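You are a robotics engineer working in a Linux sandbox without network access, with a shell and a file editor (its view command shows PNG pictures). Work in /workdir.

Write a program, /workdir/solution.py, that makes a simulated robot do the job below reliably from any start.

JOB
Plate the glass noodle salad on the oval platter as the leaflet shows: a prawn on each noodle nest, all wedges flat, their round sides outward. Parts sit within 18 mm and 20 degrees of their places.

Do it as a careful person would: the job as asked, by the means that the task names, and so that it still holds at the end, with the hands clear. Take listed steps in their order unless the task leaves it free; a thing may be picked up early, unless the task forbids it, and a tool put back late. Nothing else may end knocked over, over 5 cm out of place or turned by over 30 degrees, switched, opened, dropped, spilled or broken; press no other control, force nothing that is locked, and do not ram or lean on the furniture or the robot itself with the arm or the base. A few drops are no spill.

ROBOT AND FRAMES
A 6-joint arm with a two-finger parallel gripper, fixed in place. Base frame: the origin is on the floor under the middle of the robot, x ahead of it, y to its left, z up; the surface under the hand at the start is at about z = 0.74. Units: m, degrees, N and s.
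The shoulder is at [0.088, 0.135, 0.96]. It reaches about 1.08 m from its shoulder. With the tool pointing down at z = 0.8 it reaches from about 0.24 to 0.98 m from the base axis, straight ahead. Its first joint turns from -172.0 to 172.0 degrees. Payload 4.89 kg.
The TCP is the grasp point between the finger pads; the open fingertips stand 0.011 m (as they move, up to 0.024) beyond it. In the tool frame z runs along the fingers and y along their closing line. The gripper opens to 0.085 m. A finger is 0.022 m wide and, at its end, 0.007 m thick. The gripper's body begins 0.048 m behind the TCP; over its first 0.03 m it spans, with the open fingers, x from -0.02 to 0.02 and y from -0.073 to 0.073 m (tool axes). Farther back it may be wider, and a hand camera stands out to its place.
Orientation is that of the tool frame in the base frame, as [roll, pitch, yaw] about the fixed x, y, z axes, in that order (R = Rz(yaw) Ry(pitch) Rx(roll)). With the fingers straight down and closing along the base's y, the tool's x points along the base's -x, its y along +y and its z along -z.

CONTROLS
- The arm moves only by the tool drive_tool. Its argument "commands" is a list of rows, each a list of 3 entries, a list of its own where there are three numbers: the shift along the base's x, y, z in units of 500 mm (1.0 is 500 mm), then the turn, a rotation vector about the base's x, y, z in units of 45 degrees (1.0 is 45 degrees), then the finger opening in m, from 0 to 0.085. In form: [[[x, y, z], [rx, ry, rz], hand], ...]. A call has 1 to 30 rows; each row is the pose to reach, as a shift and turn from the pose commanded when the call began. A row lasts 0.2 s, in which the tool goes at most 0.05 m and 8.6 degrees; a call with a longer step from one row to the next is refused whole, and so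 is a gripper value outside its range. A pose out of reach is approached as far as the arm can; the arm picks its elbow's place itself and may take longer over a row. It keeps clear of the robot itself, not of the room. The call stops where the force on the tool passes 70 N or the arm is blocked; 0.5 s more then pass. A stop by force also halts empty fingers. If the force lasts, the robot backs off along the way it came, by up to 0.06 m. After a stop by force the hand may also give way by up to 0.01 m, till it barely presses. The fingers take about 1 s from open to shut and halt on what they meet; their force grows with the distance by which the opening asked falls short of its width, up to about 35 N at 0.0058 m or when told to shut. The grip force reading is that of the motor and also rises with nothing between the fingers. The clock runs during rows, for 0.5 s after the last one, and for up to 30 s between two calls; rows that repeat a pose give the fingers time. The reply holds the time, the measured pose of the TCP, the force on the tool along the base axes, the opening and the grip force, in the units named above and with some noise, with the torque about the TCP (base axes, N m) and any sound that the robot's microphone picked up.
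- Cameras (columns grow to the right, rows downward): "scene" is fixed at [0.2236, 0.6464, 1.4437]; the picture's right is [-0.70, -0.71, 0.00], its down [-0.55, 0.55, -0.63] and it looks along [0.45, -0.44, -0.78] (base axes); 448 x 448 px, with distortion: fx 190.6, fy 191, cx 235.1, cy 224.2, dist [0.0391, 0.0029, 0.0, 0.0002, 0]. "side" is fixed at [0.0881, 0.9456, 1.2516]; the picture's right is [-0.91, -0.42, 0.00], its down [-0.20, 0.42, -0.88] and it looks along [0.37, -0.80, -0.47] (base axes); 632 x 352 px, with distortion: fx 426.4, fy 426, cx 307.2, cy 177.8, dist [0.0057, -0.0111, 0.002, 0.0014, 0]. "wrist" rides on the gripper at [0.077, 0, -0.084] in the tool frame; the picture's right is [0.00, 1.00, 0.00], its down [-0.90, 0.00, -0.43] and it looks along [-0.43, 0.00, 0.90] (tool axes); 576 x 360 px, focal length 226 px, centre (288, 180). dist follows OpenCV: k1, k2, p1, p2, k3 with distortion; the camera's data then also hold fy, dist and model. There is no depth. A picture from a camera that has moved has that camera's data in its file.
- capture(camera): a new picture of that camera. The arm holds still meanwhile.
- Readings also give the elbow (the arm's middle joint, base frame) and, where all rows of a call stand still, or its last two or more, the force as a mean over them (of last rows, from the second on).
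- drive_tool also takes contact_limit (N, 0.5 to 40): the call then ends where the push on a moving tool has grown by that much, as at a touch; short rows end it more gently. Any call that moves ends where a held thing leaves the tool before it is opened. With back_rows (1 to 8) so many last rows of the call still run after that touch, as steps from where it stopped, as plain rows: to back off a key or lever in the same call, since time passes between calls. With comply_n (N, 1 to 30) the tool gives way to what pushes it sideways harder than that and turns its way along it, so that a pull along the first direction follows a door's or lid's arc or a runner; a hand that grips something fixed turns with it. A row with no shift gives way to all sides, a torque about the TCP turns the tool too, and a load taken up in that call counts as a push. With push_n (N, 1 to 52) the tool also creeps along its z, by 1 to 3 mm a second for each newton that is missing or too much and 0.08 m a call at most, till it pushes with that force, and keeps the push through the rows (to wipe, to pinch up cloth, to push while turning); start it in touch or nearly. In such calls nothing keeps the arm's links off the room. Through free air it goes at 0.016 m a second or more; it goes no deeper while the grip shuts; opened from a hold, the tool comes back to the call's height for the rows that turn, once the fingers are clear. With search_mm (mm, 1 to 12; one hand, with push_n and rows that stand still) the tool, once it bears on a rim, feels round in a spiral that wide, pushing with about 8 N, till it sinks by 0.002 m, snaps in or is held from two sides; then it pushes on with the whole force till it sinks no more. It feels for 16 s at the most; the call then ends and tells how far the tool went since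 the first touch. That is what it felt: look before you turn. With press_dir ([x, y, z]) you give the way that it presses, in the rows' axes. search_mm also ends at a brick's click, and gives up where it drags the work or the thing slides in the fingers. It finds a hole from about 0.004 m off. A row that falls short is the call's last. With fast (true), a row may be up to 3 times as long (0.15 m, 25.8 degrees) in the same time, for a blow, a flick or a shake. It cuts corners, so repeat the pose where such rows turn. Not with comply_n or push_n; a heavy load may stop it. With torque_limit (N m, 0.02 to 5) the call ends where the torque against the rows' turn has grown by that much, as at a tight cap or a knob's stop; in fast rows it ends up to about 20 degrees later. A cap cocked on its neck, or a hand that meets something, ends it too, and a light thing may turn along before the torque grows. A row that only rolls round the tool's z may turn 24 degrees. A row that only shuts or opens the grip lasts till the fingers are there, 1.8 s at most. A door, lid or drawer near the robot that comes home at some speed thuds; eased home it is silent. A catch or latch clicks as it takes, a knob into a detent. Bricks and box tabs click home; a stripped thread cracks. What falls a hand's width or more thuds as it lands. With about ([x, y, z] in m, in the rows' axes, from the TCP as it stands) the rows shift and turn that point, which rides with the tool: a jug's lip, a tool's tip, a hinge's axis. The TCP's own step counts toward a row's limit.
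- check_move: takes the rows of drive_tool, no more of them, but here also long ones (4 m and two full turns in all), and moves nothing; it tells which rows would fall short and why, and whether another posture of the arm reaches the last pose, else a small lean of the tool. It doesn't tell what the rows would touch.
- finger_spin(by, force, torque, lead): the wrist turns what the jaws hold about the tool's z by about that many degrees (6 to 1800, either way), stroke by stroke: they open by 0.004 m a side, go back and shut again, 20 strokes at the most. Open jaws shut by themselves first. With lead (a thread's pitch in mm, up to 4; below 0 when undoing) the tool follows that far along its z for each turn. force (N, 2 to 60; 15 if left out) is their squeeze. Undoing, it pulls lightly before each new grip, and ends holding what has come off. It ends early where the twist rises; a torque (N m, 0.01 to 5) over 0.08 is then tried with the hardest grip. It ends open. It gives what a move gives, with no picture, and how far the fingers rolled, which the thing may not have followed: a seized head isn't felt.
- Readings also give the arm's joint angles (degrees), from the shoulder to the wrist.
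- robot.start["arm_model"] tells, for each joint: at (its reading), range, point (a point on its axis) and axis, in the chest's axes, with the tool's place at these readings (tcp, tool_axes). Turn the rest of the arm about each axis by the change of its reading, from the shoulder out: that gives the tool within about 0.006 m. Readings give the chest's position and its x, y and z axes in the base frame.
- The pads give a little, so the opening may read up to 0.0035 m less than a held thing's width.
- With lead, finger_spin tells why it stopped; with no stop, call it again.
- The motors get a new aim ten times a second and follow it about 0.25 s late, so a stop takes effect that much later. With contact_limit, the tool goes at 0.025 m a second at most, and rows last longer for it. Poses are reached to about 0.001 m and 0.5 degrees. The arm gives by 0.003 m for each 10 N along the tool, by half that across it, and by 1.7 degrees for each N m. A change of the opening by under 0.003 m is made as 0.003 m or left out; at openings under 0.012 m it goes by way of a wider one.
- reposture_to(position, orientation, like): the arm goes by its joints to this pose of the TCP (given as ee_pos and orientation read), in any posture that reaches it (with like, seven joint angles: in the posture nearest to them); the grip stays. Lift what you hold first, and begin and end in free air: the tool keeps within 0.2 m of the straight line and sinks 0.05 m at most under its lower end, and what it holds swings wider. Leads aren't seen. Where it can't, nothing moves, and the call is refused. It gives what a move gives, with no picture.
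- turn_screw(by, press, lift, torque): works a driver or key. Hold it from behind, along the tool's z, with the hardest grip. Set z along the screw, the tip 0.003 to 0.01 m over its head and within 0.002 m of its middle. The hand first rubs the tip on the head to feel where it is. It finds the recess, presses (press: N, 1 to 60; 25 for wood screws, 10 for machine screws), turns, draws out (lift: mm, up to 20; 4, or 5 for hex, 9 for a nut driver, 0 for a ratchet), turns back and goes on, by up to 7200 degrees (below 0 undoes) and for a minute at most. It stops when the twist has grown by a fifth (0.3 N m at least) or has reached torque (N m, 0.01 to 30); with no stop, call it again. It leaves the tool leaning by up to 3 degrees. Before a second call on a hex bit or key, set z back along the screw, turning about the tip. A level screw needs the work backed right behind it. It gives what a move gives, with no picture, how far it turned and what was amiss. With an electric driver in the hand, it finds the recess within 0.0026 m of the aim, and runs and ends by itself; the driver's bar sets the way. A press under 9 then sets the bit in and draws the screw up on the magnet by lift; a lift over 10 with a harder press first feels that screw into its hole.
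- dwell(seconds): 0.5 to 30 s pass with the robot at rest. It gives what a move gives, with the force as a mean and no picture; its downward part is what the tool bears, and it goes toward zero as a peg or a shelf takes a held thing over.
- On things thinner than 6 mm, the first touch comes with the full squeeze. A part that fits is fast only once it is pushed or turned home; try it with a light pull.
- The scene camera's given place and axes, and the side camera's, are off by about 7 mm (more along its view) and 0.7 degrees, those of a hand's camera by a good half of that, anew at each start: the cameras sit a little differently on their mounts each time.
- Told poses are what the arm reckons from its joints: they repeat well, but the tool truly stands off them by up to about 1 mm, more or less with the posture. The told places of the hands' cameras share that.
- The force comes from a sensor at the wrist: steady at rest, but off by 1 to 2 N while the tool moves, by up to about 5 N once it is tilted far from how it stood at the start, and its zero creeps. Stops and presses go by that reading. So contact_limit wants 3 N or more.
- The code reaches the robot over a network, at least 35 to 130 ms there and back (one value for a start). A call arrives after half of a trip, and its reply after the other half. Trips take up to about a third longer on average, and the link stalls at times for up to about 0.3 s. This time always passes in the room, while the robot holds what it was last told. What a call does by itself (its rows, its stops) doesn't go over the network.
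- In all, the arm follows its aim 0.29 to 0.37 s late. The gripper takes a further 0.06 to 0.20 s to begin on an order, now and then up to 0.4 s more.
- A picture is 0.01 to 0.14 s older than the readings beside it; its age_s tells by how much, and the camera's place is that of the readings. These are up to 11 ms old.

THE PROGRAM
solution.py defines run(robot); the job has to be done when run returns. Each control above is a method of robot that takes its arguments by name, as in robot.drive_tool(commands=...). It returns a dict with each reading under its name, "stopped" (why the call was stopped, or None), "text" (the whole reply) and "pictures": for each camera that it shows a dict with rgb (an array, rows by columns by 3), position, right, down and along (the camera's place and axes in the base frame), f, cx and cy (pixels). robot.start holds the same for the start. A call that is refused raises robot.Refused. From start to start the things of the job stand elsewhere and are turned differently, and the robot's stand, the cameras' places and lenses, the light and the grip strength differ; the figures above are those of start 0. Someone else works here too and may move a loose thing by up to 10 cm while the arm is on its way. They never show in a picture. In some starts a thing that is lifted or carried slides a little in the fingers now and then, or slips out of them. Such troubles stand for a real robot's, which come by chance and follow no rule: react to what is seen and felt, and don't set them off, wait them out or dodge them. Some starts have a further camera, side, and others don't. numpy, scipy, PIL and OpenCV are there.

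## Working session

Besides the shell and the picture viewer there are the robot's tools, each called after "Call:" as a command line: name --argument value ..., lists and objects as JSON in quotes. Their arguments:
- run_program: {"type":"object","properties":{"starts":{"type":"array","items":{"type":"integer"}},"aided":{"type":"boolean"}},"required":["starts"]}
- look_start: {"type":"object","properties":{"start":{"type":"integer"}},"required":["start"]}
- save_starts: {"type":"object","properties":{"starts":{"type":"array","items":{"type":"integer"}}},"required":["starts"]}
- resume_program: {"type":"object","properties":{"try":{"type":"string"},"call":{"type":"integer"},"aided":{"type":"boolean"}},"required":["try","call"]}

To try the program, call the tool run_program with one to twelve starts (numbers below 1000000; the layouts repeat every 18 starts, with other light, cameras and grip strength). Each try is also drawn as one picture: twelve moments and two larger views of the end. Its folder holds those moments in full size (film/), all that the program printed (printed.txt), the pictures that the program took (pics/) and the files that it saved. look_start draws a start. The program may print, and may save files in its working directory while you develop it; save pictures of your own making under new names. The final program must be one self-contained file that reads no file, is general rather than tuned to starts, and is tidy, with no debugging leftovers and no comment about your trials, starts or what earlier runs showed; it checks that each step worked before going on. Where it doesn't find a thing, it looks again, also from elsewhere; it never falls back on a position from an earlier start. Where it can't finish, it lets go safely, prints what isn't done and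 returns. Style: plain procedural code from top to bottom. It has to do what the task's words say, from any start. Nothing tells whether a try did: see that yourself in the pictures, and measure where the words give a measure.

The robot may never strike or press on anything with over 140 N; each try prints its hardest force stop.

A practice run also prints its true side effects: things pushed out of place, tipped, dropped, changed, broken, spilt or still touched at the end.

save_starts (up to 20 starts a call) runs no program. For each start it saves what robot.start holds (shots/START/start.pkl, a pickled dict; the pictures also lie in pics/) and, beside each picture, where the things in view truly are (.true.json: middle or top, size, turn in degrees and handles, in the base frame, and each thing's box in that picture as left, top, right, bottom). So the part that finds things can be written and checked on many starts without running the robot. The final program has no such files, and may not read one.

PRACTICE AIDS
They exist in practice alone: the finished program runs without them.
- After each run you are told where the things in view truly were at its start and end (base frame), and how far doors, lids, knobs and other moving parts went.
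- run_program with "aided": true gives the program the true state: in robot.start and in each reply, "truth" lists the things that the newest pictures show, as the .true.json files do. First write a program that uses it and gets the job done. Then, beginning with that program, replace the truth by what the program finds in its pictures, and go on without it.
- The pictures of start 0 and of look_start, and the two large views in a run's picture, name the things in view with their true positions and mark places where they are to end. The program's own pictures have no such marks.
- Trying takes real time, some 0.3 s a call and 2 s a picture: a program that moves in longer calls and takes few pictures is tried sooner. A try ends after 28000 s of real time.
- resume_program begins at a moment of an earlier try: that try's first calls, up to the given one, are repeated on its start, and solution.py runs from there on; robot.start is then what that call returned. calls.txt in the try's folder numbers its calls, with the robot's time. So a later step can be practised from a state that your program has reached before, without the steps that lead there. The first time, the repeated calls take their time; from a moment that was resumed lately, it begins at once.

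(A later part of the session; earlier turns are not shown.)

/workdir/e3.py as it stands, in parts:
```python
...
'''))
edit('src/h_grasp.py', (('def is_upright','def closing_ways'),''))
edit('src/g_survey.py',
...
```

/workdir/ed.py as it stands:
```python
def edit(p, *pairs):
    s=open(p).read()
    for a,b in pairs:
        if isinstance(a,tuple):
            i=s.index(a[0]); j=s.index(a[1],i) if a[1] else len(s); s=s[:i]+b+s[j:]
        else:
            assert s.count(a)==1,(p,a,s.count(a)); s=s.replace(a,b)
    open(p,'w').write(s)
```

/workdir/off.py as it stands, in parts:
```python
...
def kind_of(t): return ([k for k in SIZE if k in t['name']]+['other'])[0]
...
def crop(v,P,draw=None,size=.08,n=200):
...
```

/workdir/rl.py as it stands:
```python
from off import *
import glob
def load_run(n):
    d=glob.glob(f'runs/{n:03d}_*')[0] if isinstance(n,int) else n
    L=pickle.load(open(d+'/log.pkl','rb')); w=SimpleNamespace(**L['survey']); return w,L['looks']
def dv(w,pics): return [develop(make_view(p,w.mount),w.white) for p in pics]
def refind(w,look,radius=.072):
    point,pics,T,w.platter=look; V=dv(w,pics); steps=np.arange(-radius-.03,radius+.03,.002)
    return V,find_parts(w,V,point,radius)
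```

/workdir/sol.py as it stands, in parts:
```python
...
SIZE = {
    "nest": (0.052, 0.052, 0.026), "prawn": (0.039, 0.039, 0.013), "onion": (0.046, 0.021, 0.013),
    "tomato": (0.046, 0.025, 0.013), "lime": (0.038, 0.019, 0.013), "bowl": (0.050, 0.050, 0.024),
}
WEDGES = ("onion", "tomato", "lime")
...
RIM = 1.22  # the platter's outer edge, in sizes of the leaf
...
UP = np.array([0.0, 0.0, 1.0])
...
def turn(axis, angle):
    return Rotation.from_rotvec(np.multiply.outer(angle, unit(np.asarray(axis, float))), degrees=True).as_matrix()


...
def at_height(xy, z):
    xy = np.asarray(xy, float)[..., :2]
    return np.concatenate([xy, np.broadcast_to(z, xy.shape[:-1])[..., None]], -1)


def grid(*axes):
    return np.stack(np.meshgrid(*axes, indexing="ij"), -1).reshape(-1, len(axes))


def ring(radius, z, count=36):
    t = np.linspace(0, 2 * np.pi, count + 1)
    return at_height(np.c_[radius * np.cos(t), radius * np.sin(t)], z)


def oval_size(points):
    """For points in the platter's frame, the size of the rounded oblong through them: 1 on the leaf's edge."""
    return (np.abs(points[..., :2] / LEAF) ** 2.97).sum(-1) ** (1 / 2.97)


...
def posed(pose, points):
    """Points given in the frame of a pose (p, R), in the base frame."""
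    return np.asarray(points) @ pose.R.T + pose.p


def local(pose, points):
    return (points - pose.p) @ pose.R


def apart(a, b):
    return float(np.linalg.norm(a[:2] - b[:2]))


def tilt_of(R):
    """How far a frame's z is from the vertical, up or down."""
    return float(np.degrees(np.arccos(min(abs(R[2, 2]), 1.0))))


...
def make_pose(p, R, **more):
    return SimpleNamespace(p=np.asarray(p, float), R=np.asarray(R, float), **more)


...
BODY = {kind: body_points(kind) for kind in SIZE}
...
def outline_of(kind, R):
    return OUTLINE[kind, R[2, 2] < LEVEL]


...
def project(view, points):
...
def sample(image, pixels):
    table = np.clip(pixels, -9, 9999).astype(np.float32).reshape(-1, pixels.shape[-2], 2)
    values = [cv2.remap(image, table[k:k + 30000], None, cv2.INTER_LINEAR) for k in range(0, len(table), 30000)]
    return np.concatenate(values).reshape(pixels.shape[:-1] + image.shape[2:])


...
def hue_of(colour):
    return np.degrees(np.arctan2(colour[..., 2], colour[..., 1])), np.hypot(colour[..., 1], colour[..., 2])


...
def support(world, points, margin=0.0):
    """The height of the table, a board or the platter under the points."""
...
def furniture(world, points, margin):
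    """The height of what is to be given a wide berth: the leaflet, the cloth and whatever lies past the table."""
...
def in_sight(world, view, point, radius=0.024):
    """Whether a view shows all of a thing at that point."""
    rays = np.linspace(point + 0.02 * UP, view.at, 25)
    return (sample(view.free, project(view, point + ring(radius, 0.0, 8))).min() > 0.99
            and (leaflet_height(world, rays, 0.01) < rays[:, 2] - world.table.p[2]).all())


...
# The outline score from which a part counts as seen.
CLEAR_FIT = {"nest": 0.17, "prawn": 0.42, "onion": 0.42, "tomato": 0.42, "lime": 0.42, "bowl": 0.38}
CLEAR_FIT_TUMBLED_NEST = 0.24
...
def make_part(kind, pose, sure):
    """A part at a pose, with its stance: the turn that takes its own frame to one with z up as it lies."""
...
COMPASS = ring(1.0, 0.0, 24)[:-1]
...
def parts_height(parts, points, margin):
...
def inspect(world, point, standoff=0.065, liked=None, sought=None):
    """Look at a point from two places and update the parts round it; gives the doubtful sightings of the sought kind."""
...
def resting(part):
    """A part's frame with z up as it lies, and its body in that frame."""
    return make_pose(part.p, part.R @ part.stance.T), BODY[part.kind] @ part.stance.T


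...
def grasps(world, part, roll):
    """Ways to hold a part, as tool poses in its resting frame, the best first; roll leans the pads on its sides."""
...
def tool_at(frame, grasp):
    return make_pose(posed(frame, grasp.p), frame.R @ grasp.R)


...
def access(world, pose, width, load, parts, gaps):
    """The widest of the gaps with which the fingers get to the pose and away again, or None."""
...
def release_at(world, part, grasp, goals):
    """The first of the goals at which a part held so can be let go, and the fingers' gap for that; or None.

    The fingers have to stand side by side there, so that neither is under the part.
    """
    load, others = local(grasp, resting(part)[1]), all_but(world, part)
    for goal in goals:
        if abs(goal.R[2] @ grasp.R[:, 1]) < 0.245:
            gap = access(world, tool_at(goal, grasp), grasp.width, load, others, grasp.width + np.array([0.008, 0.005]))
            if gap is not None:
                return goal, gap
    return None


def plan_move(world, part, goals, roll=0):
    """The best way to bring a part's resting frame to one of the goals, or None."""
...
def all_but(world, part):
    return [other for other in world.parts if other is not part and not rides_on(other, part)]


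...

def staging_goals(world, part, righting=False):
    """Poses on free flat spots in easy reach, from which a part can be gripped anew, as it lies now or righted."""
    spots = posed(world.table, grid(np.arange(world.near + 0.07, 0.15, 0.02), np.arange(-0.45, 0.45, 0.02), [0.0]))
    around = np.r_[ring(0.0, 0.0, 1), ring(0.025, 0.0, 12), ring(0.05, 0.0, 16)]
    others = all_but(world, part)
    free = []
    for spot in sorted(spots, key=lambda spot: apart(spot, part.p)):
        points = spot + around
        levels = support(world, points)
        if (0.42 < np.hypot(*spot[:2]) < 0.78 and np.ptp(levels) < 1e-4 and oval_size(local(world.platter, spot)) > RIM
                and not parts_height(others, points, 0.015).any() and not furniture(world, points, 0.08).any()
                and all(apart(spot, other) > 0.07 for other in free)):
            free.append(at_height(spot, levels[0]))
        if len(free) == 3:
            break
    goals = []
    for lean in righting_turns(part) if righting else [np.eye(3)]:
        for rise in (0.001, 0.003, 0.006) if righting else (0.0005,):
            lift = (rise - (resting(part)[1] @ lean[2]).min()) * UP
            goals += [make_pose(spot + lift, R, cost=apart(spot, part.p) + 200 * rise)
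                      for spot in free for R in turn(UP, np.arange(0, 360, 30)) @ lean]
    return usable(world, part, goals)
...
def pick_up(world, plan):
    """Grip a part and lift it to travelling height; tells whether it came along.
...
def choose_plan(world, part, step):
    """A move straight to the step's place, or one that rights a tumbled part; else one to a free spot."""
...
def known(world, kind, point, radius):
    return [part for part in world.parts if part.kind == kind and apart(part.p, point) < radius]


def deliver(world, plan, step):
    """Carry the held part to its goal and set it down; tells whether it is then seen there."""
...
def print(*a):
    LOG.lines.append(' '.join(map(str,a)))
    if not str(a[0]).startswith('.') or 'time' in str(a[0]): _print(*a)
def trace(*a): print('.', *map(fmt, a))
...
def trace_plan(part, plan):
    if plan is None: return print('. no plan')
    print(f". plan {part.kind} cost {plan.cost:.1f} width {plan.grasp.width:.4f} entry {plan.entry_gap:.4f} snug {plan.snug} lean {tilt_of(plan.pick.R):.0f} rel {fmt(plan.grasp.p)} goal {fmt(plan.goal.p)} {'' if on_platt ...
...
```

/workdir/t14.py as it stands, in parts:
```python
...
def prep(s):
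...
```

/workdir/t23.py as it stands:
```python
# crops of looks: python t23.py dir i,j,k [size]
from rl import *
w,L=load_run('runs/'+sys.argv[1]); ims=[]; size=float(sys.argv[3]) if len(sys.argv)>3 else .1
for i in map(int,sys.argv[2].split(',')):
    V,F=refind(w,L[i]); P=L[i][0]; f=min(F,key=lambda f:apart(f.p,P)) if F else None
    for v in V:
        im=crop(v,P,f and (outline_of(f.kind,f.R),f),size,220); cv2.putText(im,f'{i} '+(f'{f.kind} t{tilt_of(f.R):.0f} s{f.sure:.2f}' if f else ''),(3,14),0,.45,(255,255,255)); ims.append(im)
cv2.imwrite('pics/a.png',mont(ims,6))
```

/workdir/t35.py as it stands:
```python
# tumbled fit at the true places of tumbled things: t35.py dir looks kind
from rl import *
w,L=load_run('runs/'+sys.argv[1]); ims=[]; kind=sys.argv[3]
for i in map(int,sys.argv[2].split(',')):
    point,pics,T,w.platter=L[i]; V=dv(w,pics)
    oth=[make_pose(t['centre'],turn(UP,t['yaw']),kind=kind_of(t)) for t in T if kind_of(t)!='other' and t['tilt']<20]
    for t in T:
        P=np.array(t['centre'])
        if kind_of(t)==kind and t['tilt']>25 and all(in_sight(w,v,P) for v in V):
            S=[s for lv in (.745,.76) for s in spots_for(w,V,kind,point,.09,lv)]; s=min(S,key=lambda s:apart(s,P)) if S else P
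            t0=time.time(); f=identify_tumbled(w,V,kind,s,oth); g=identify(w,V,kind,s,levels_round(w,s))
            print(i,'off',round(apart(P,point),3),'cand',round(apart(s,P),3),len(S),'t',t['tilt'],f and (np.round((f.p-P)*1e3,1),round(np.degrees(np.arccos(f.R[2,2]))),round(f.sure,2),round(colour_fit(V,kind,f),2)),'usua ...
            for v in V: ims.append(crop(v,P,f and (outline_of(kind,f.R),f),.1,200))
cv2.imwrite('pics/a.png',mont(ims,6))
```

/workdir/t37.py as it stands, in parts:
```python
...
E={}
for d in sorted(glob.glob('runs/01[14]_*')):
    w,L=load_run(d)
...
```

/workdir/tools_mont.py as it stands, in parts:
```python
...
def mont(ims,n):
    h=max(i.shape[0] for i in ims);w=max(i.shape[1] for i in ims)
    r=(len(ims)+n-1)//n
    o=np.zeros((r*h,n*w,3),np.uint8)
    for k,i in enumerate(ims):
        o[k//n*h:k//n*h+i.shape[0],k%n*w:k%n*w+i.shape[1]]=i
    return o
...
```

```bash
cd /workdir && export OMP_NUM_THREADS=1 OPENBLAS_NUM_THREADS=1; sed -i 's/"bowl": 0.38}/"bowl": 0.35}/' src/e_parts.py; cat src/*.py > sol.py; cat > t39.py <<'EOF'
# first direct look at the bowl in each run
from rl import *
import glob
ims=[]
for d in sorted(glob.glob('runs/01[14]_*')):
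    w,L=load_run(d); B=[p for p in w.parts if p.kind=='bowl']
    for i,lk in enumerate(L):
        if B and apart(lk[0],B[0].p)<.003:
            V,F=refind(w,lk); f=[f for f in F if f.kind=='bowl']; f=f and f[0]
            print(d[5:],i,f and (f.p.round(3),round(tilt_of(f.R)),round(float(f.sure),2)))
            ims.append(crop(V[0],lk[0],f and (outline_of('bowl',f.R),f) or None,.11,170)); cv2.putText(ims[-1],d[-2:],(3,14),0,.45,(255,255,255)); break
cv2.imwrite('pics/a.png',mont(ims,7))
EOF
python t39.py;  (python t14.py 0 1 2 3 4 5 6 7 8 > o1.txt 2>&1 &  python t14.py 9 10 11 12 13 14 15 16 17 > o2.txt 2>&1; wait); cut -c1-330 o1.txt o2.txt
```

```text
011_start18 56 (array([ 0.357, -0.342,  0.757]), 16, 1.66)
011_start27 34 (array([0.536, 0.062, 0.762]), 0, 1.32)
011_start30 32 (array([0.652, 0.3  , 0.761]), 0, 1.77)
011_start35 48 (array([0.563, 0.388, 0.757]), 16, 1.51)
014_start19 34 (array([0.382, 0.217, 0.762]), 0, 1.5)
014_start20 34 (array([ 0.394, -0.333,  0.762]), 0, 1.8)
014_start22 202 (array([0.711, 0.05 , 0.752]), 0, 1.62)
014_start23 32 (array([ 0.683, -0.397,  0.751]), 0, 1.97)
014_start25 34 (array([ 0.409, -0.254,  0.762]), 0, 1.79)
014_start28 34 (array([0.73 , 0.468, 0.752]), 0, 1.92)
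014_start29 32 (array([0.406, 0.262, 0.751]), 0, 1.85)
014_start31 34 (array([ 0.393, -0.349,  0.751]), 0, 1.84)
014_start32 32 (array([0.683, 0.035, 0.762]), 0, 1.92)
014_start33 34 (array([ 0.409, -0.292,  0.751]), 0, 1.68)
014_start34 34 (array([ 0.276, -0.138,  0.759]), 24, 1.51)
0 3 only 16 | prawn[ 0.323 -0.123] t21 c8.8 w0.038 lean5 snug0 r2  | STAGEonion[0.317 0.492] t0 c11.2 w0.046 lean12 snug0 r2 
1 1 only 16
2 2 
3 2 
4 2 
5 2 
6 2 
7 2 only 16 | tomato[0.373 0.442] t24 c6.8 w0.025 lean0 snug1 r2  | lime[ 0.868 -0.182] t0 c5.9 w0.019 lean24 snug0 r2 
8 1 only 16
9 3 tomato[0.305 0.637] t0 c14.1 w0.046 lean12 snug0 r2 
10 2 onion[0.106 0.992] t0 c5.6 w0.021 lean24 snug0 r2  | tomato[0.017 0.957] t0 c7.0 w0.025 lean35 snug0 r2 
11 2 onion[0.41  0.928] t0 c9.2 w0.021 lean35 snug0 r3 
12 4 onion[-0.001  0.518] t0 c18.5 w0.046 lean12 snug0 r2  | STAGEtomato[0.366 0.841] t0 c5.1 w0.025 lean14 snug0 r2 
13 2 prawn[ 0.265 -0.008] t0 c6.5 w0.040 lean24 snug0 r2 
14 2 
15 1 
16 1 only 16
17 4 STAGEonion[0.179 0.856] t21 c3.6 w0.021 lean17 snug0 r2  | STAGElime[0.738 0.193] t90 c9.8 w0.038 lean0 snug0 r2 
```

View /workdir/pics/a.png

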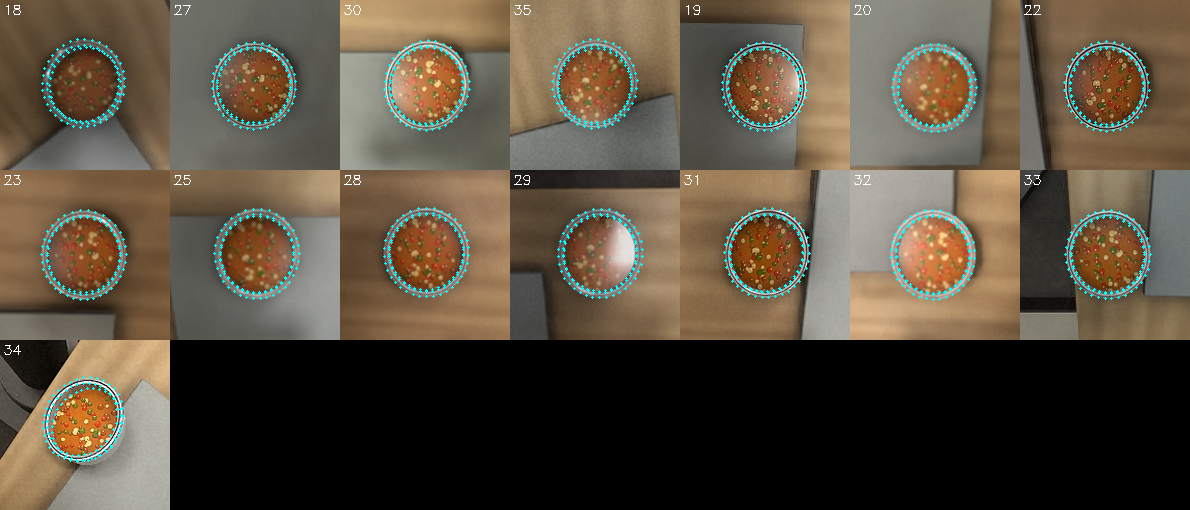

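```bash
cd /workdir && export OMP_NUM_THREADS=1 OPENBLAS_NUM_THREADS=1; cat > t40.py <<'EOF'
# righting plans for tumbled parts at random spots
from t14 import *
rng=np.random.default_rng(int(sys.argv[1]))
for kind,tilt in [('nest',90),('nest',117),('nest',180),('prawn',180),('prawn',64),('onion',90),('tomato',-90),('lime',90)]:
    out=[]
    for s in rng.choice(18,4):
        w=prep(s); old=[p for p in w.parts if p.kind==kind and p.tilt<2][0]; w.parts.remove(old)
        R=turn(UP,rng.uniform(0,360))@turn([1,0,0],tilt)@turn(UP,rng.uniform(0,360)*(kind not in WEDGES))
        p=make_part(kind,make_pose(old.p-UP*SIZE[kind][2]/2-UP*(BODY[kind]@R[2]).min(),R),2); w.parts.append(p)
        t0=time.time(); pl=choose_plan(w,p,None)
        if pl is None: out.append(f'NONE{p.p[:2].round(2)}'); continue
        out.append(f"c{pl.cost:.0f} w{pl.grasp.width*1e3:.0f} {tilt_of(pl.pick.R):.0f}>{tilt_of(tool_at(pl.goal,pl.grasp).R):.0f} t{np.degrees(np.arccos((pl.goal.R@p.stance)[2,2])):.0f} {time.time()-t0:.0f}s")
    print(kind,tilt,' | '.join(out),flush=True)
EOF
(timeout 550 python t40.py 1 > o1.txt 2>&1 & timeout 550 python t40.py 2 > o2.txt 2>&1; wait); cat o1.txt o2.txt
```

```text
nest 90 c8 w52 0>56 t34 1s | c8 w52 0>56 t34 1s | c8 w52 0>56 t34 1s | c8 w52 0>56 t34 0s
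Traceback (most recent call last):
  File "/workdir/t40.py", line 7, in <module>
    w=prep(s); old=[p for p in w.parts if p.kind==kind and p.tilt<2][0]; w.parts.remove(old)
                                                                         ~~~~~~~~~~~~~~^^^^^
ValueError: The truth value of an array with more than one element is ambiguous. Use a.any() or a.all()
Traceback (most recent call last):
  File "/workdir/t40.py", line 7, in <module>
    w=prep(s); old=[p for p in w.parts if p.kind==kind and p.tilt<2][0]; w.parts.remove(old)
                                                                         ~~~~~~~~~~~~~~^^^^^
ValueError: The truth value of an array with more than one element is ambiguous. Use a.any() or a.all()
```

```bash
cd /workdir && export OMP_NUM_THREADS=1 OPENBLAS_NUM_THREADS=1; sed -i 's/w.parts.remove(old)/w.parts=[p for p in w.parts if p is not old]/' t40.py; (timeout 550 python t40.py 1 > o1.txt 2>&1 & timeout 550 python t40.py 2 > o2.txt 2>&1; wait); cat o1.txt o2.txt
```

```text
nest 90 c8 w52 0>56 t34 1s | c8 w52 0>56 t34 1s | c8 w52 0>56 t34 1s | c8 w52 0>56 t34 0s
nest 117 c8 w52 27>56 t34 1s | c8 w52 27>56 t34 1s | c9 w52 27>56 t34 1s | c9 w52 39>44 t34 1s
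nest 180 c8 w52 35>70 t75 37s | c7 w52 35>70 t75 68s | c7 w52 35>70 t75 70s | c7 w52 35>70 t75 47s
prawn 180 c10 w40 35>70 t75 42s | NONE[0.69 0.04] | c9 w40 35>70 t75 18s | c9 w40 35>70 t75 18s
prawn 64 c8 w40 26>56 t34 1s | c8 w37 26>56 t34 0s | c10 w40 38>68 t34 1s | c9 w40 14>44 t34 2s
onion 90 c10 w46 0>56 t146 1s | c10 w46 0>56 t146 1s | c10 w46 0>56 t34 1s | c10 w46 0>56 t34 1s
tomato -90 c8 w46 0>56 t146 0s | c8 w46 0>56 t146 1s | c8 w46 0>56 t34 1s | c7 w46 0>56 t146 1s
lime 90 c10 w38 0>56 t34 1s | NONE[ 0.48 -0.34] | c10 w38 0>56 t34 1s | c10 w38 0>56 t34 1s
nest 90 c8 w52 0>56 t34 1s | c8 w52 0>56 t34 1s | c8 w52 0>56 t34 1s | c8 w52 0>56 t34 1s
nest 117 c8 w52 27>56 t34 1s | c8 w52 27>56 t34 1s | c8 w52 27>56 t34 0s | NONE[ 0.34 -0.14]
nest 180 c7 w52 35>70 t75 47s | c7 w52 35>70 t75 68s | c7 w52 35>70 t75 71s | c9 w52 35>70 t75 31s
prawn 180 c11 w40 35>70 t75 14s | c9 w40 35>70 t75 46s | c11 w41 35>70 t75 11s | c9 w40 46>59 t75 53s
prawn 64 c8 w36 26>56 t34 0s | c7 w40 26>56 t34 1s | c8 w40 26>56 t34 1s | c9 w39 26>56 t34 1s
onion 90 NONE[0.04 0.52] | c10 w46 0>56 t146 1s | c2 w13 0>0 t90 1s | c10 w46 0>56 t146 1s
tomato -90 c8 w46 0>56 t146 1s | c8 w46 0>56 t34 0s | c8 w46 0>56 t34 0s | c8 w46 0>56 t34 1s
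lime 90 c11 w38 0>56 t34 1s | NONE[0.64 0.09] | c10 w38 0>56 t34 1s | c10 w38 0>56 t34 1s
```

```bash
cd /workdir && export OMP_NUM_THREADS=1 OPENBLAS_NUM_THREADS=1; python - <<'EOF'
from ed import edit
edit('src/h_grasp.py',
('''    The fingers have to stand side by side there, so that neither is under the part.
''','''    The fingers have to stand side by side there, so that neither is under the part, and not to lie too flat.
'''),
('''        if abs(goal.R[2] @ grasp.R[:, 1]) < 0.245:
''','''        _, across, along = goal.R[2] @ grasp.R
        if abs(across) < 0.245 and along < -0.45:
'''))
edit('t40.py',("out.append(f'NONE{p.p[:2].round(2)}'); continue","G=grasps(w,p,0); out.append(f'NONE s{s} {p.p[:2].round(2)} g{len(G)} free{len(staging_goals(w,p))} acc{sum(access(w,tool_at(resting(p)[0],g),g.width,local(g,resting(p)[1]),all_but(w,p),[g.width+.006]) is not None for g in G)}'); continue"))
EOF
cat src/*.py > sol.py; (timeout 550 python t40.py 1 > o1.txt 2>&1 & timeout 550 python t40.py 2 > o2.txt 2>&1; wait); grep -E "180|NONE" o1.txt o2.txt
```

```text
o1.txt:nest 180 c9 w52 46>59 t75 9s | c9 w52 46>59 t75 13s | c9 w52 46>59 t75 13s | c9 w52 46>59 t75 10s
o1.txt:prawn 180 c11 w40 52>53 t75 8s | NONE s9 [0.69 0.04] g1704 free0 acc633 | c9 w40 46>59 t75 6s | c11 w40 46>59 t75 7s
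o1.txt:lime 90 c10 w38 0>56 t34 1s | NONE s2 [ 0.48 -0.34] g240 free0 acc197 | c10 w38 0>56 t34 1s | c10 w38 0>56 t34 1s
o2.txt:nest 117 c8 w52 27>56 t34 1s | c8 w52 27>56 t34 1s | c8 w52 27>56 t34 0s | NONE s2 [ 0.34 -0.14] g464 free0 acc277
o2.txt:nest 180 c9 w52 46>59 t75 11s | c9 w52 46>59 t75 12s | c9 w52 46>59 t75 13s | c9 w52 46>59 t75 9s
o2.txt:prawn 180 c13 w40 52>53 t75 5s | c10 w40 46>59 t75 9s | c4 w41 0>0 t180 4s | c9 w40 46>59 t75 9s
o2.txt:onion 90 NONE s9 [0.04 0.52] g248 free0 acc226 | c10 w46 0>56 t146 1s | c2 w13 0>0 t90 1s | c10 w46 0>56 t146 1s
o2.txt:lime 90 c11 w38 0>56 t34 1s | NONE s9 [0.64 0.09] g240 free0 acc213 | c10 w38 0>56 t34 1s | c10 w38 0>56 t34 1s
```

```bash
cd /workdir && export OMP_NUM_THREADS=1 OPENBLAS_NUM_THREADS=1; python - <<'EOF'
from ed import edit
edit('src/h_grasp.py',
(('def staging_goals','    goals = []\n    for lean'),'''def free_spots(world, part):
    """Flat spots on the table or a board with room for a part and the hand: the roomy ones in easy reach first."""
    spots = posed(world.table, grid(np.arange(world.near + 0.07, 0.25, 0.015), np.arange(-0.5, 0.5, 0.015), [0.0]))
    spots = sorted(spots[oval_size(local(world.platter, spots)) > RIM], key=lambda spot: apart(spot, part.p))
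    others, free = all_but(world, part), []
    for room, berth, nearest, farthest in ((0.05, 0.08, 0.42, 0.78), (0.04, 0.05, 0.38, 0.85), (0.03, 0.03, 0.34, 0.9)):
        around = np.r_[ring(room / 2, 0.0, 12), ring(room, 0.0, 16)]
        for spot in spots:
            if len(free) < 4 and nearest < np.hypot(*spot[:2]) < farthest and all(apart(spot, old) > 0.07 for old in free):
                levels = support(world, spot + around)
                if (np.ptp(levels) < 1e-4 and not parts_height(others, spot + around, 0.015).any()
                        and not furniture(world, spot + around, berth).any()):
                    free.append(make_pose(at_height(spot, levels[0]), np.eye(3), cost=apart(spot, part.p) - 100 * (room - 0.05)).p)
    return free


def staging_goals(world, part, righting=False):
    """Poses on free spots from which a part can be gripped anew, as it lies now or righted."""
    free = free_spots(world, part)
'''),
("free.append(make_pose(at_height(spot, levels[0]), np.eye(3), cost=apart(spot, part.p) - 100 * (room - 0.05)).p)","free.append(at_height(spot, levels[0]))"),
('''cost=apart(spot, part.p) + 200 * rise)
                      for spot in free for R in''','''cost=0.3 * rank + 200 * rise)
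                      for rank, spot in enumerate(free) for R in'''))
EOF
cat src/*.py > sol.py; python - <<'EOF'
import sys; sys.argv=['x']
from t14 import *
for s in range(18):
    w=prep(s); t0=time.time(); F=free_spots(w,w.parts[0]); print(s,[tuple(local(w.table,f)[:2].round(2).tolist()) for f in F],round(time.time()-t0,1))
EOF
```

```text
0 [(-0.12, -0.32), (-0.08, -0.38), (0.04, -0.5), (0.22, -0.35)] 0.1
1 [(-0.15, -0.14), (-0.15, -0.36), (-0.16, -0.06), (-0.16, 0.01)] 0.0
2 [(-0.16, 0.15), (-0.16, 0.45), (-0.07, 0.45), (0.0, 0.45)] 0.1
3 [(-0.04, -0.23), (0.11, -0.32), (0.02, -0.45), (0.24, -0.33)] 0.0
4 [(-0.16, -0.09), (-0.16, 0.1), (-0.13, -0.27), (-0.13, -0.35)] 0.0
5 [(-0.15, -0.27), (-0.14, -0.35), (-0.18, 0.45), (-0.11, 0.45)] 0.1
6 [(0.02, -0.48), (-0.06, -0.5), (0.09, -0.48), (0.09, -0.36)] 0.0
7 [(0.07, -0.39), (0.07, -0.32), (-0.0, -0.5), (-0.08, -0.5)] 0.0
8 [(-0.16, 0.06), (-0.19, 0.13), (-0.14, -0.33), (0.04, 0.33)] 0.0
9 [(-0.14, -0.26), (-0.14, -0.48), (0.16, -0.3), (0.07, -0.48)] 0.0
10 [(-0.18, -0.5), (-0.14, -0.39), (-0.14, -0.32), (-0.18, -0.08)] 0.0
11 [(-0.13, -0.32), (-0.16, -0.09), (0.05, -0.38), (-0.16, -0.02)] 0.0
12 [(0.02, -0.5), (-0.06, -0.5), (-0.13, -0.5), (-0.13, -0.33)] 0.0
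13 [(0.03, -0.36), (0.14, -0.32), (-0.15, -0.38), (-0.21, -0.5)] 0.1
14 [(-0.11, -0.27), (-0.16, -0.14), (-0.11, -0.5), (-0.16, 0.09)] 0.0
15 [(-0.11, -0.21), (-0.14, -0.44), (0.07, -0.26), (-0.06, -0.44)] 0.0
16 [(-0.08, -0.39), (0.11, -0.39), (0.11, -0.3), (0.23, -0.5)] 0.0
17 [(-0.14, -0.15), (-0.13, -0.3), (-0.07, -0.15), (-0.13, -0.38)] 0.0
```

```bash
cd /workdir
cat > exp/tumble.py <<'EOF'

# ---- dev only: tumble some parts on purpose, then plate nests and prawns
def tumble(world, part, turns):
    global righting_turns
    inspect(world, part.p); part = known(world, part.kind, part.p, .02)[0]
    keep = righting_turns; righting_turns = lambda part: turns
    plan = plan_move(world, part, staging_goals(world, part, True)); righting_turns = keep
    trace_plan(part, plan)
    if plan and pick_up(world, plan):
        deliver(world, plan, None); trace('TUMBLED', [(t['name'], t['tilt']) for t in world.state['truth'] if t['tilt'] > 30])
        return (known(world, part.kind, plan.goal.p, .05) + [None])[0]
_plate = plate
def plate(world):
    global RECIPE
    flat = lambda k: sorted([p for p in world.parts if p.kind == k and tilt_of(p.R) < 3], key=lambda p: abs(np.hypot(*p.p[:2]) - .6))
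    a, b = flat('nest')[:2]
    tumble(world, a, [turn(ax, 88) for ax in COMPASS[::2]])
    b = tumble(world, b, [turn(ax, 88) for ax in COMPASS[::2]])
    if b is not None: tumble(world, b, [turn([1, 0, 0], 68)])
    tumble(world, flat('prawn')[0], [turn(ax, 97) for ax in COMPASS[::2]])
    RECIPE = RECIPE[:6]
    _plate(world)
EOF
cat src/*.py > sol.py; cat sol.py exp/tumble.py > solution.py; python -c "import solution"
```

```text
(no output)
```

Call:
run_program --starts '[4,8]' --aided true

```text
start 4: the program crashed; ended at 241 s after 136 calls; force stops 0; side effects: none; picture: runs/015_start4/film.png
truly, at the start (base frame, m): oval platter middle [0.413, 0.453, 0.751], turned -42.0 degrees; glass noodle nest middle [0.341, 0.256, 0.753], turned 8.0 degrees; prawn middle [0.499, 0.076, 0.747], turned 98.0 degrees; glass noodle nest middle [0.601, 0.288, 0.763], turned -35.0 degrees; prawn middle [0.633, 0.194, 0.757], turned -45.0 degrees; glass noodle nest middle [0.805, 0.267, 0.76], turned -143.0 degrees; prawn middle [0.645, 0.023, 0.747], turned -77.0 degrees; tomato wedge middle [0.278, 0.322, 0.746], turned -170.0 degrees; onion wedge middle [0.052, 0.618, 0.756], turned 35.0 degrees; tomato wedge middle [0.192, 0.588, 0.756], turned -62.0 degrees; onion wedge middle [0.129, 0.652, 0.756], turned -45.0 degrees; tomato wedge middle [0.246, 0.642, 0.756], turned -28.0 degrees; onion wedge middle [0.195, 0.672, 0.756], turned 54.0 degrees; tomato wedge middle [0.468, 0.626, 0.746], turned 116.0 degrees; onion wedge middle [0.418, 0.671, 0.746], turned -8.0 degrees; lime wedge middle [0.707, 0.163, 0.756], turned -62.0 degrees
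truly, at the end (base frame, m): oval platter middle [0.413, 0.453, 0.751], turned -42.0 degrees; glass noodle nest middle [0.408, 0.273, 0.753], turned 167.0 degrees; prawn middle [0.499, 0.076, 0.747], turned 98.0 degrees; glass noodle nest middle [0.683, 0.287, 0.763], turned -35.0 degrees; prawn middle [0.633, 0.194, 0.757], turned -45.0 degrees; glass noodle nest middle [0.805, 0.267, 0.76], turned -143.0 degrees; prawn middle [0.645, 0.023, 0.747], turned -77.0 degrees; tomato wedge middle [0.278, 0.322, 0.746], turned -170.0 degrees; onion wedge middle [0.052, 0.618, 0.756], turned 35.0 degrees; tomato wedge middle [0.192, 0.588, 0.756], turned -62.0 degrees; onion wedge middle [0.129, 0.652, 0.756], turned -45.0 degrees; tomato wedge middle [0.246, 0.642, 0.756], turned -28.0 degrees; onion wedge middle [0.195, 0.672, 0.756], turned 54.0 degrees; tomato wedge middle [0.468, 0.626, 0.746], turned 116.0 degrees; onion wedge middle [0.418, 0.671, 0.746], turned -8.0 degrees; lime wedge middle [0.707, 0.163, 0.756], turned -62.0 degrees
Traceback (most recent call last):
  File "solution.py", line 1749, in run
    try: _run(robot)
         ~~~~^^^^^^^
  File "solution.py", line 1698, in run
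    plate(world)
    ~~~~~^^^^^^^
  File "solution.py", line 1768, in plate
    b = tumble(world, b, [turn(ax, 88) for ax in COMPASS[::2]])
  File "solution.py", line 1760, in tumble
    deliver(world, plan, None); trace('TUMBLED', [(t['name'], t['tilt']) for t in world.state['truth'] if t['tilt'] > 30])
                                ~~~~~^^^^^^^^^^^^^^^^^^^^^^^^^^^^^^^^^^^^^^^^^^^^^^^^^^^^^^^^^^^^^^^^^^^^^^^^^^^^^^^^^^^^^
  File "solution.py", line 1718, in trace
    def trace(*a): print('.', *map(fmt, a))
                   ~~~~~^^^^^^^^^^^^^^^^^^^
  File "solution.py", line 1711, in fmt
    if isinstance(a, (np.ndarray, list)) and len(a) and not isinstance(a[0], str): return str(np.round(np.asarray(a, float), 4).tolist())
                                                                                                       ~~~~~~~~~~^^^^^^^^^^
ValueError: could not convert string to float: 'glass noodle nest'

start 8: the program crashed; ended at 162 s after 79 calls; force stops 0; side effects: none; picture: runs/015_start8/film.png
truly, at the start (base frame, m): oval platter middle [0.545, 0.116, 0.751], turned -91.0 degrees; glass noodle nest middle [0.32, 0.156, 0.753], turned 58.0 degrees; prawn middle [0.465, -0.339, 0.747], turned 77.0 degrees; glass noodle nest middle [0.49, -0.13, 0.763], turned -107.0 degrees; prawn middle [0.485, -0.21, 0.757], turned -90.0 degrees; glass noodle nest middle [0.361, -0.134, 0.763], turned 100.0 degrees; prawn middle [0.674, -0.219, 0.747], turned 6.0 degrees; tomato wedge middle [0.655, 0.497, 0.754], turned 7.0 degrees; onion wedge middle [0.389, 0.504, 0.756], turned -143.0 degrees; tomato wedge middle [0.452, 0.38, 0.756], turned -107.0 degrees; onion wedge middle [0.452, 0.47, 0.756], turned -90.0 degrees; tomato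 wedge middle [0.528, 0.38, 0.756], turned -73.0 degrees; onion wedge middle [0.501, 0.47, 0.756], turned -137.0 degrees; tomato wedge middle [0.496, 0.593, 0.746], turned 168.0 degrees; onion wedge middle [0.723, 0.481, 0.746], turned -120.0 degrees; lime wedge middle [0.484, -0.29, 0.756], turned -7.0 degrees
truly, at the end (base frame, m): oval platter middle [0.545, 0.116, 0.751], turned -91.0 degrees; glass noodle nest middle [0.32, 0.156, 0.753], turned 58.0 degrees; prawn middle [0.465, -0.339, 0.747], turned 77.0 degrees; glass noodle nest middle [0.556, -0.097, 0.763], turned -166.0 degrees; prawn middle [0.485, -0.21, 0.757], turned -90.0 degrees; glass noodle nest middle [0.361, -0.134, 0.763], turned 100.0 degrees; prawn middle [0.674, -0.219, 0.747], turned 6.0 degrees; tomato wedge middle [0.655, 0.497, 0.754], turned 7.0 degrees; onion wedge middle [0.389, 0.504, 0.756], turned -143.0 degrees; tomato wedge middle [0.452, 0.38, 0.756], turned -107.0 degrees; onion wedge middle [0.452, 0.47, 0.756], turned -90.0 degrees; tomato wedge middle [0.528, 0.38, 0.756], turned -73.0 degrees; onion wedge middle [0.501, 0.47, 0.756], turned -137.0 degrees; tomato wedge middle [0.496, 0.593, 0.746], turned 168.0 degrees; onion wedge middle [0.723, 0.481, 0.746], turned -120.0 degrees; lime wedge middle [0.484, -0.29, 0.756], turned -7.0 degrees
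Traceback (most recent call last):
  File "solution.py", line 1749, in run
    try: _run(robot)
         ~~~~^^^^^^^
  File "solution.py", line 1698, in run
    plate(world)
    ~~~~~^^^^^^^
  File "solution.py", line 1767, in plate
    tumble(world, a, [turn(ax, 88) for ax in COMPASS[::2]])
    ~~~~~~^^^^^^^^^^^^^^^^^^^^^^^^^^^^^^^^^^^^^^^^^^^^^^^^^
  File "solution.py", line 1760, in tumble
    deliver(world, plan, None); trace('TUMBLED', [(t['name'], t['tilt']) for t in world.state['truth'] if t['tilt'] > 30])
                                ~~~~~^^^^^^^^^^^^^^^^^^^^^^^^^^^^^^^^^^^^^^^^^^^^^^^^^^^^^^^^^^^^^^^^^^^^^^^^^^^^^^^^^^^^^
  File "solution.py", line 1718, in trace
    def trace(*a): print('.', *map(fmt, a))
                   ~~~~~^^^^^^^^^^^^^^^^^^^
  File "solution.py", line 1711, in fmt
    if isinstance(a, (np.ndarray, list)) and len(a) and not isinstance(a[0], str): return str(np.round(np.asarray(a, float), 4).tolist())
                                                                                                       ~~~~~~~~~~^^^^^^^^^^
ValueError: could not convert string to float: 'glass noodle nest'
```

```bash
cd /workdir && tail -n +6 runs/015_start4/trace.txt | cut -c1-220; tail -n +6 runs/015_start8/trace.txt | cut -c1-220; sed -i "s/trace('TUMBLED', \[(t\['name'\], t\['tilt'\]) for t in world.state\['truth'\] if t\['tilt'\] > 30\])/trace('TUMBLED', str([(t['name'], t['tilt']) for t in world.state['truth'] if t['tilt'] > 30]))/" exp/tumble.py; grep TUMBLED exp/tumble.py; cat sol.py exp/tumble.py > solution.py
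```

```text
. look0 nest[601, 289, 763] y0 t0 s1.13
. plan nest cost 6.7 width 0.0520 entry 0.0650 snug False lean 35 rel [0.0102, 0.0059, 0.0152] goal [0.6358, 0.2861, 0.777] STAGE
. down None [-0.0626, -0.0852, 0.0997] [-0.4, -0.4, -0.4]
. grip 0.0512 0.0511 [0.1]
. grip 0.0508 0.0511 [0.0]
. grip 0.0504 0.05 [0.1]
. grip 0.05 0.05 [0.1]
. grip 0.0496 0.05 [0.1]
. grip 0.0492 0.0493 [0.1]
. grip 0.0488 0.0493 [0.0]
. grip 0.0484 0.0479 [0.0]
. grip 0.048 0.0479 [0.1]
. grip 0.0476 0.0479 [0.0]
. grip 0.0472 0.0473 [0.0]
. grip 0.0468 0.0473 [0.0]
. grip 0.0464 0.0458 [0.0]
. look1 nest[342, 255, 753] y0 t0 s1.54 err[1, -1, 0],-0,t0
. plan nest cost 6.8 width 0.0520 entry 0.0650 snug False lean 35 rel [-0.0118, 0.0, 0.0152] goal [0.3706, 0.2751, 0.767] STAGE
. down None [0.2203, 0.2346, -0.6003] [-0.3, 0.4, 1.0]
. grip 0.0512 0.0514 [0.9]
. grip 0.0508 0.0514 [0.4]
. grip 0.0504 0.0511 [1.5]
. held nest None f1.7 true [0.4, 0.4, -0.1] y8 t0
. held nest None f1.7 true [0.2, 0.4, -0.6] y69 t88
. placed [0.4767, 0.1625, -0.4834] None [-0.4, 0.2, -1.4] 1.4
. look2 nest[415, 274, 753] y0 t0 s1.27 err[7, 1, 0],-0,t180
. look0 nest[489, -130, 763] y0 t0 s1.74 err[-1, 0, 0],0,t0 | prawn[485, -210, 757] y-89 t0 s1.59 err[0, 0, 0],1,t0
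. plan nest cost 6.6 width 0.0520 entry 0.0650 snug False lean 35 rel [0.0118, 0.0, 0.0152] goal [0.5499, -0.1442, 0.7769] STAGE
. down None [-0.1633, -0.2159, 0.3997] [0.9, -0.4, 0.0]
. grip 0.0512 0.0512 [0.0]
. grip 0.0508 0.0512 [0.1]
. grip 0.0504 0.0508 [1.3]
. grip 0.05 0.0508 [1.9]
. held nest None f1.7 true [-0.4, -0.8, -0.3] y-107 t0
. held nest None f1.9 true [-0.1, 0.2, 0.2] y-98 t88
. placed [0.2041, -0.8027, -0.5183] None [0.9, 0.1, -1.8] 1.9
. look1 nest[555, -96, 764] y0 t25 s1.35 err[-1, 1, 1],0,t180
        deliver(world, plan, None); trace('TUMBLED', str([(t['name'], t['tilt']) for t in world.state['truth'] if t['tilt'] > 30]))
```

```bash
cd /workdir && export OMP_NUM_THREADS=1 OPENBLAS_NUM_THREADS=1; python t23.py 015_start4 0,1,2 .14; cp pics/a.png pics/b.png; python t23.py 015_start8 0,1,1 .14; python - <<'EOF'
import cv2,numpy as np
cv2.imwrite('/workdir/pics/a.png',np.r_[cv2.imread('/workdir/pics/b.png'),cv2.imread('/workdir/pics/a.png')])
EOF
python t35.py 015_start4 2 nest >/dev/null; python - <<'EOF'
import cv2,numpy as np
EOF
cp pics/a.png pics/c.png; python t35.py 015_start4 2 nest; python t35.py 015_start8 1 nest;  python t23.py 015_start8 0,1,1 .14; python - <<'EOF'
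import cv2,numpy as np
cv2.imwrite('/workdir/pics/a.png',np.r_[cv2.imread('/workdir/pics/b.png'),cv2.imread('/workdir/pics/a.png')])
EOF
```

```text
2 off 0.037 cand 0.019 6 t 180 (array([4.9, 1.4, 4.2]), 19, np.float64(1.78), 1.0) usual 1.27 1.0Traceback (most recent call last):
  File "/workdir/t35.py", line 14, in <module>
    cv2.imwrite('pics/a.png',mont(ims,6))
                             ~~~~^^^^^^^
  File "/workdir/tools_mont.py", line 3, in mont
    h=max(i.shape[0] for i in ims);w=max(i.shape[1] for i in ims)
ValueError: max() iterable argument is empty
```

View /workdir/pics/a.png

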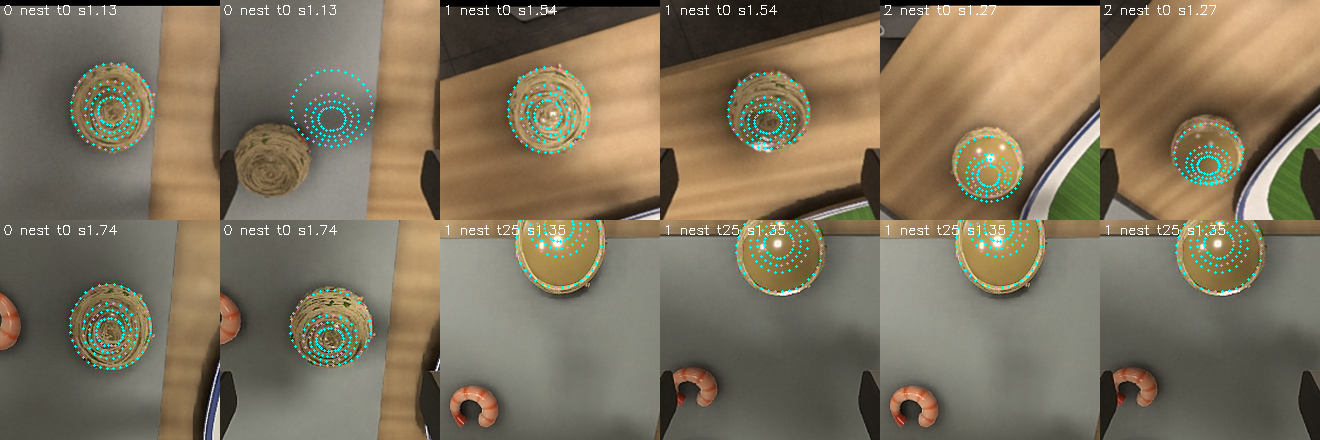

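```bash
cd /workdir && export OMP_NUM_THREADS=1 OPENBLAS_NUM_THREADS=1; cat > t41.py <<'EOF'
# texture and colour on the top face of nests
from rl import *
import glob
U,D=[],[]
pts=np.concatenate([ring(r,.012,30) for r in (.006,.009,.012,.015)])
for d in sorted(glob.glob('runs/01[145-9]_*')):
    w,L=load_run(d)
    for i,(point,pics,T,w.platter) in enumerate(L):
        V=None
        for t in T or []:
            P=np.array(t['centre'])
            if kind_of(t)!='nest' or 3<t['tilt']<175 or apart(P,point)>.1: continue
            if any(u is not t and kind_of(u)!='other' and apart(np.array(u['centre']),P)<.03 for u in T): continue
            if d.endswith('22') and i>30: continue
            V=V or dv(w,pics)
            for v in V:
                if not in_sight(w,v,P): continue
                px=project(v,P+pts); c=sample(v.colour,px); h=hue_of(np.median(c,0))
                (D if t['tilt']>90 else U).append((np.median(np.linalg.norm(sample(v.broad,px),axis=-1)),np.median(np.abs(np.diff(c[:,0]))),*h,np.linalg.norm(v.at-P),int(d.split('start')[1]),i))
np.set_printoptions(suppress=True,precision=3,linewidth=150)
U,D=np.array(U),np.array(D); print(len(U)); print(np.percentile(U[:,:4],[0,1,5,50,95,100],axis=0)); print(U[np.argsort(U[:,0])[:8]]); print(D)
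EOF
python t41.py
```

```text
268
[[  0.055   0.01   64.624   0.037]
 [  0.283   0.037  65.261   0.248]
 [  0.375   0.043  66.389   0.266]
 [  0.548   0.076  68.403   0.317]
 [  0.681   0.151  69.915   0.355]
 [  0.786   0.188 131.082   0.377]]
[[  0.055   0.01  131.082   0.037   0.175   4.      0.   ]
 [  0.279   0.064  67.663   0.353   0.191  35.      6.   ]
 [  0.283   0.046  69.619   0.286   0.186  35.     10.   ]
 [  0.283   0.075  67.607   0.357   0.164  35.      8.   ]
 [  0.328   0.077  69.775   0.317   0.149  35.      3.   ]
 [  0.335   0.046  68.299   0.249   0.189  20.     39.   ]
 [  0.338   0.062  69.817   0.305   0.201  35.     13.   ]
 [  0.354   0.073  66.986   0.364   0.163  35.      1.   ]]
[[ 0.113  0.02  71.418  0.48   0.184  4.     2.   ]
 [ 0.134  0.025 68.919  0.476  0.2    4.     2.   ]
 [ 0.158  0.029 70.234  0.499  0.165  8.     1.   ]]
```

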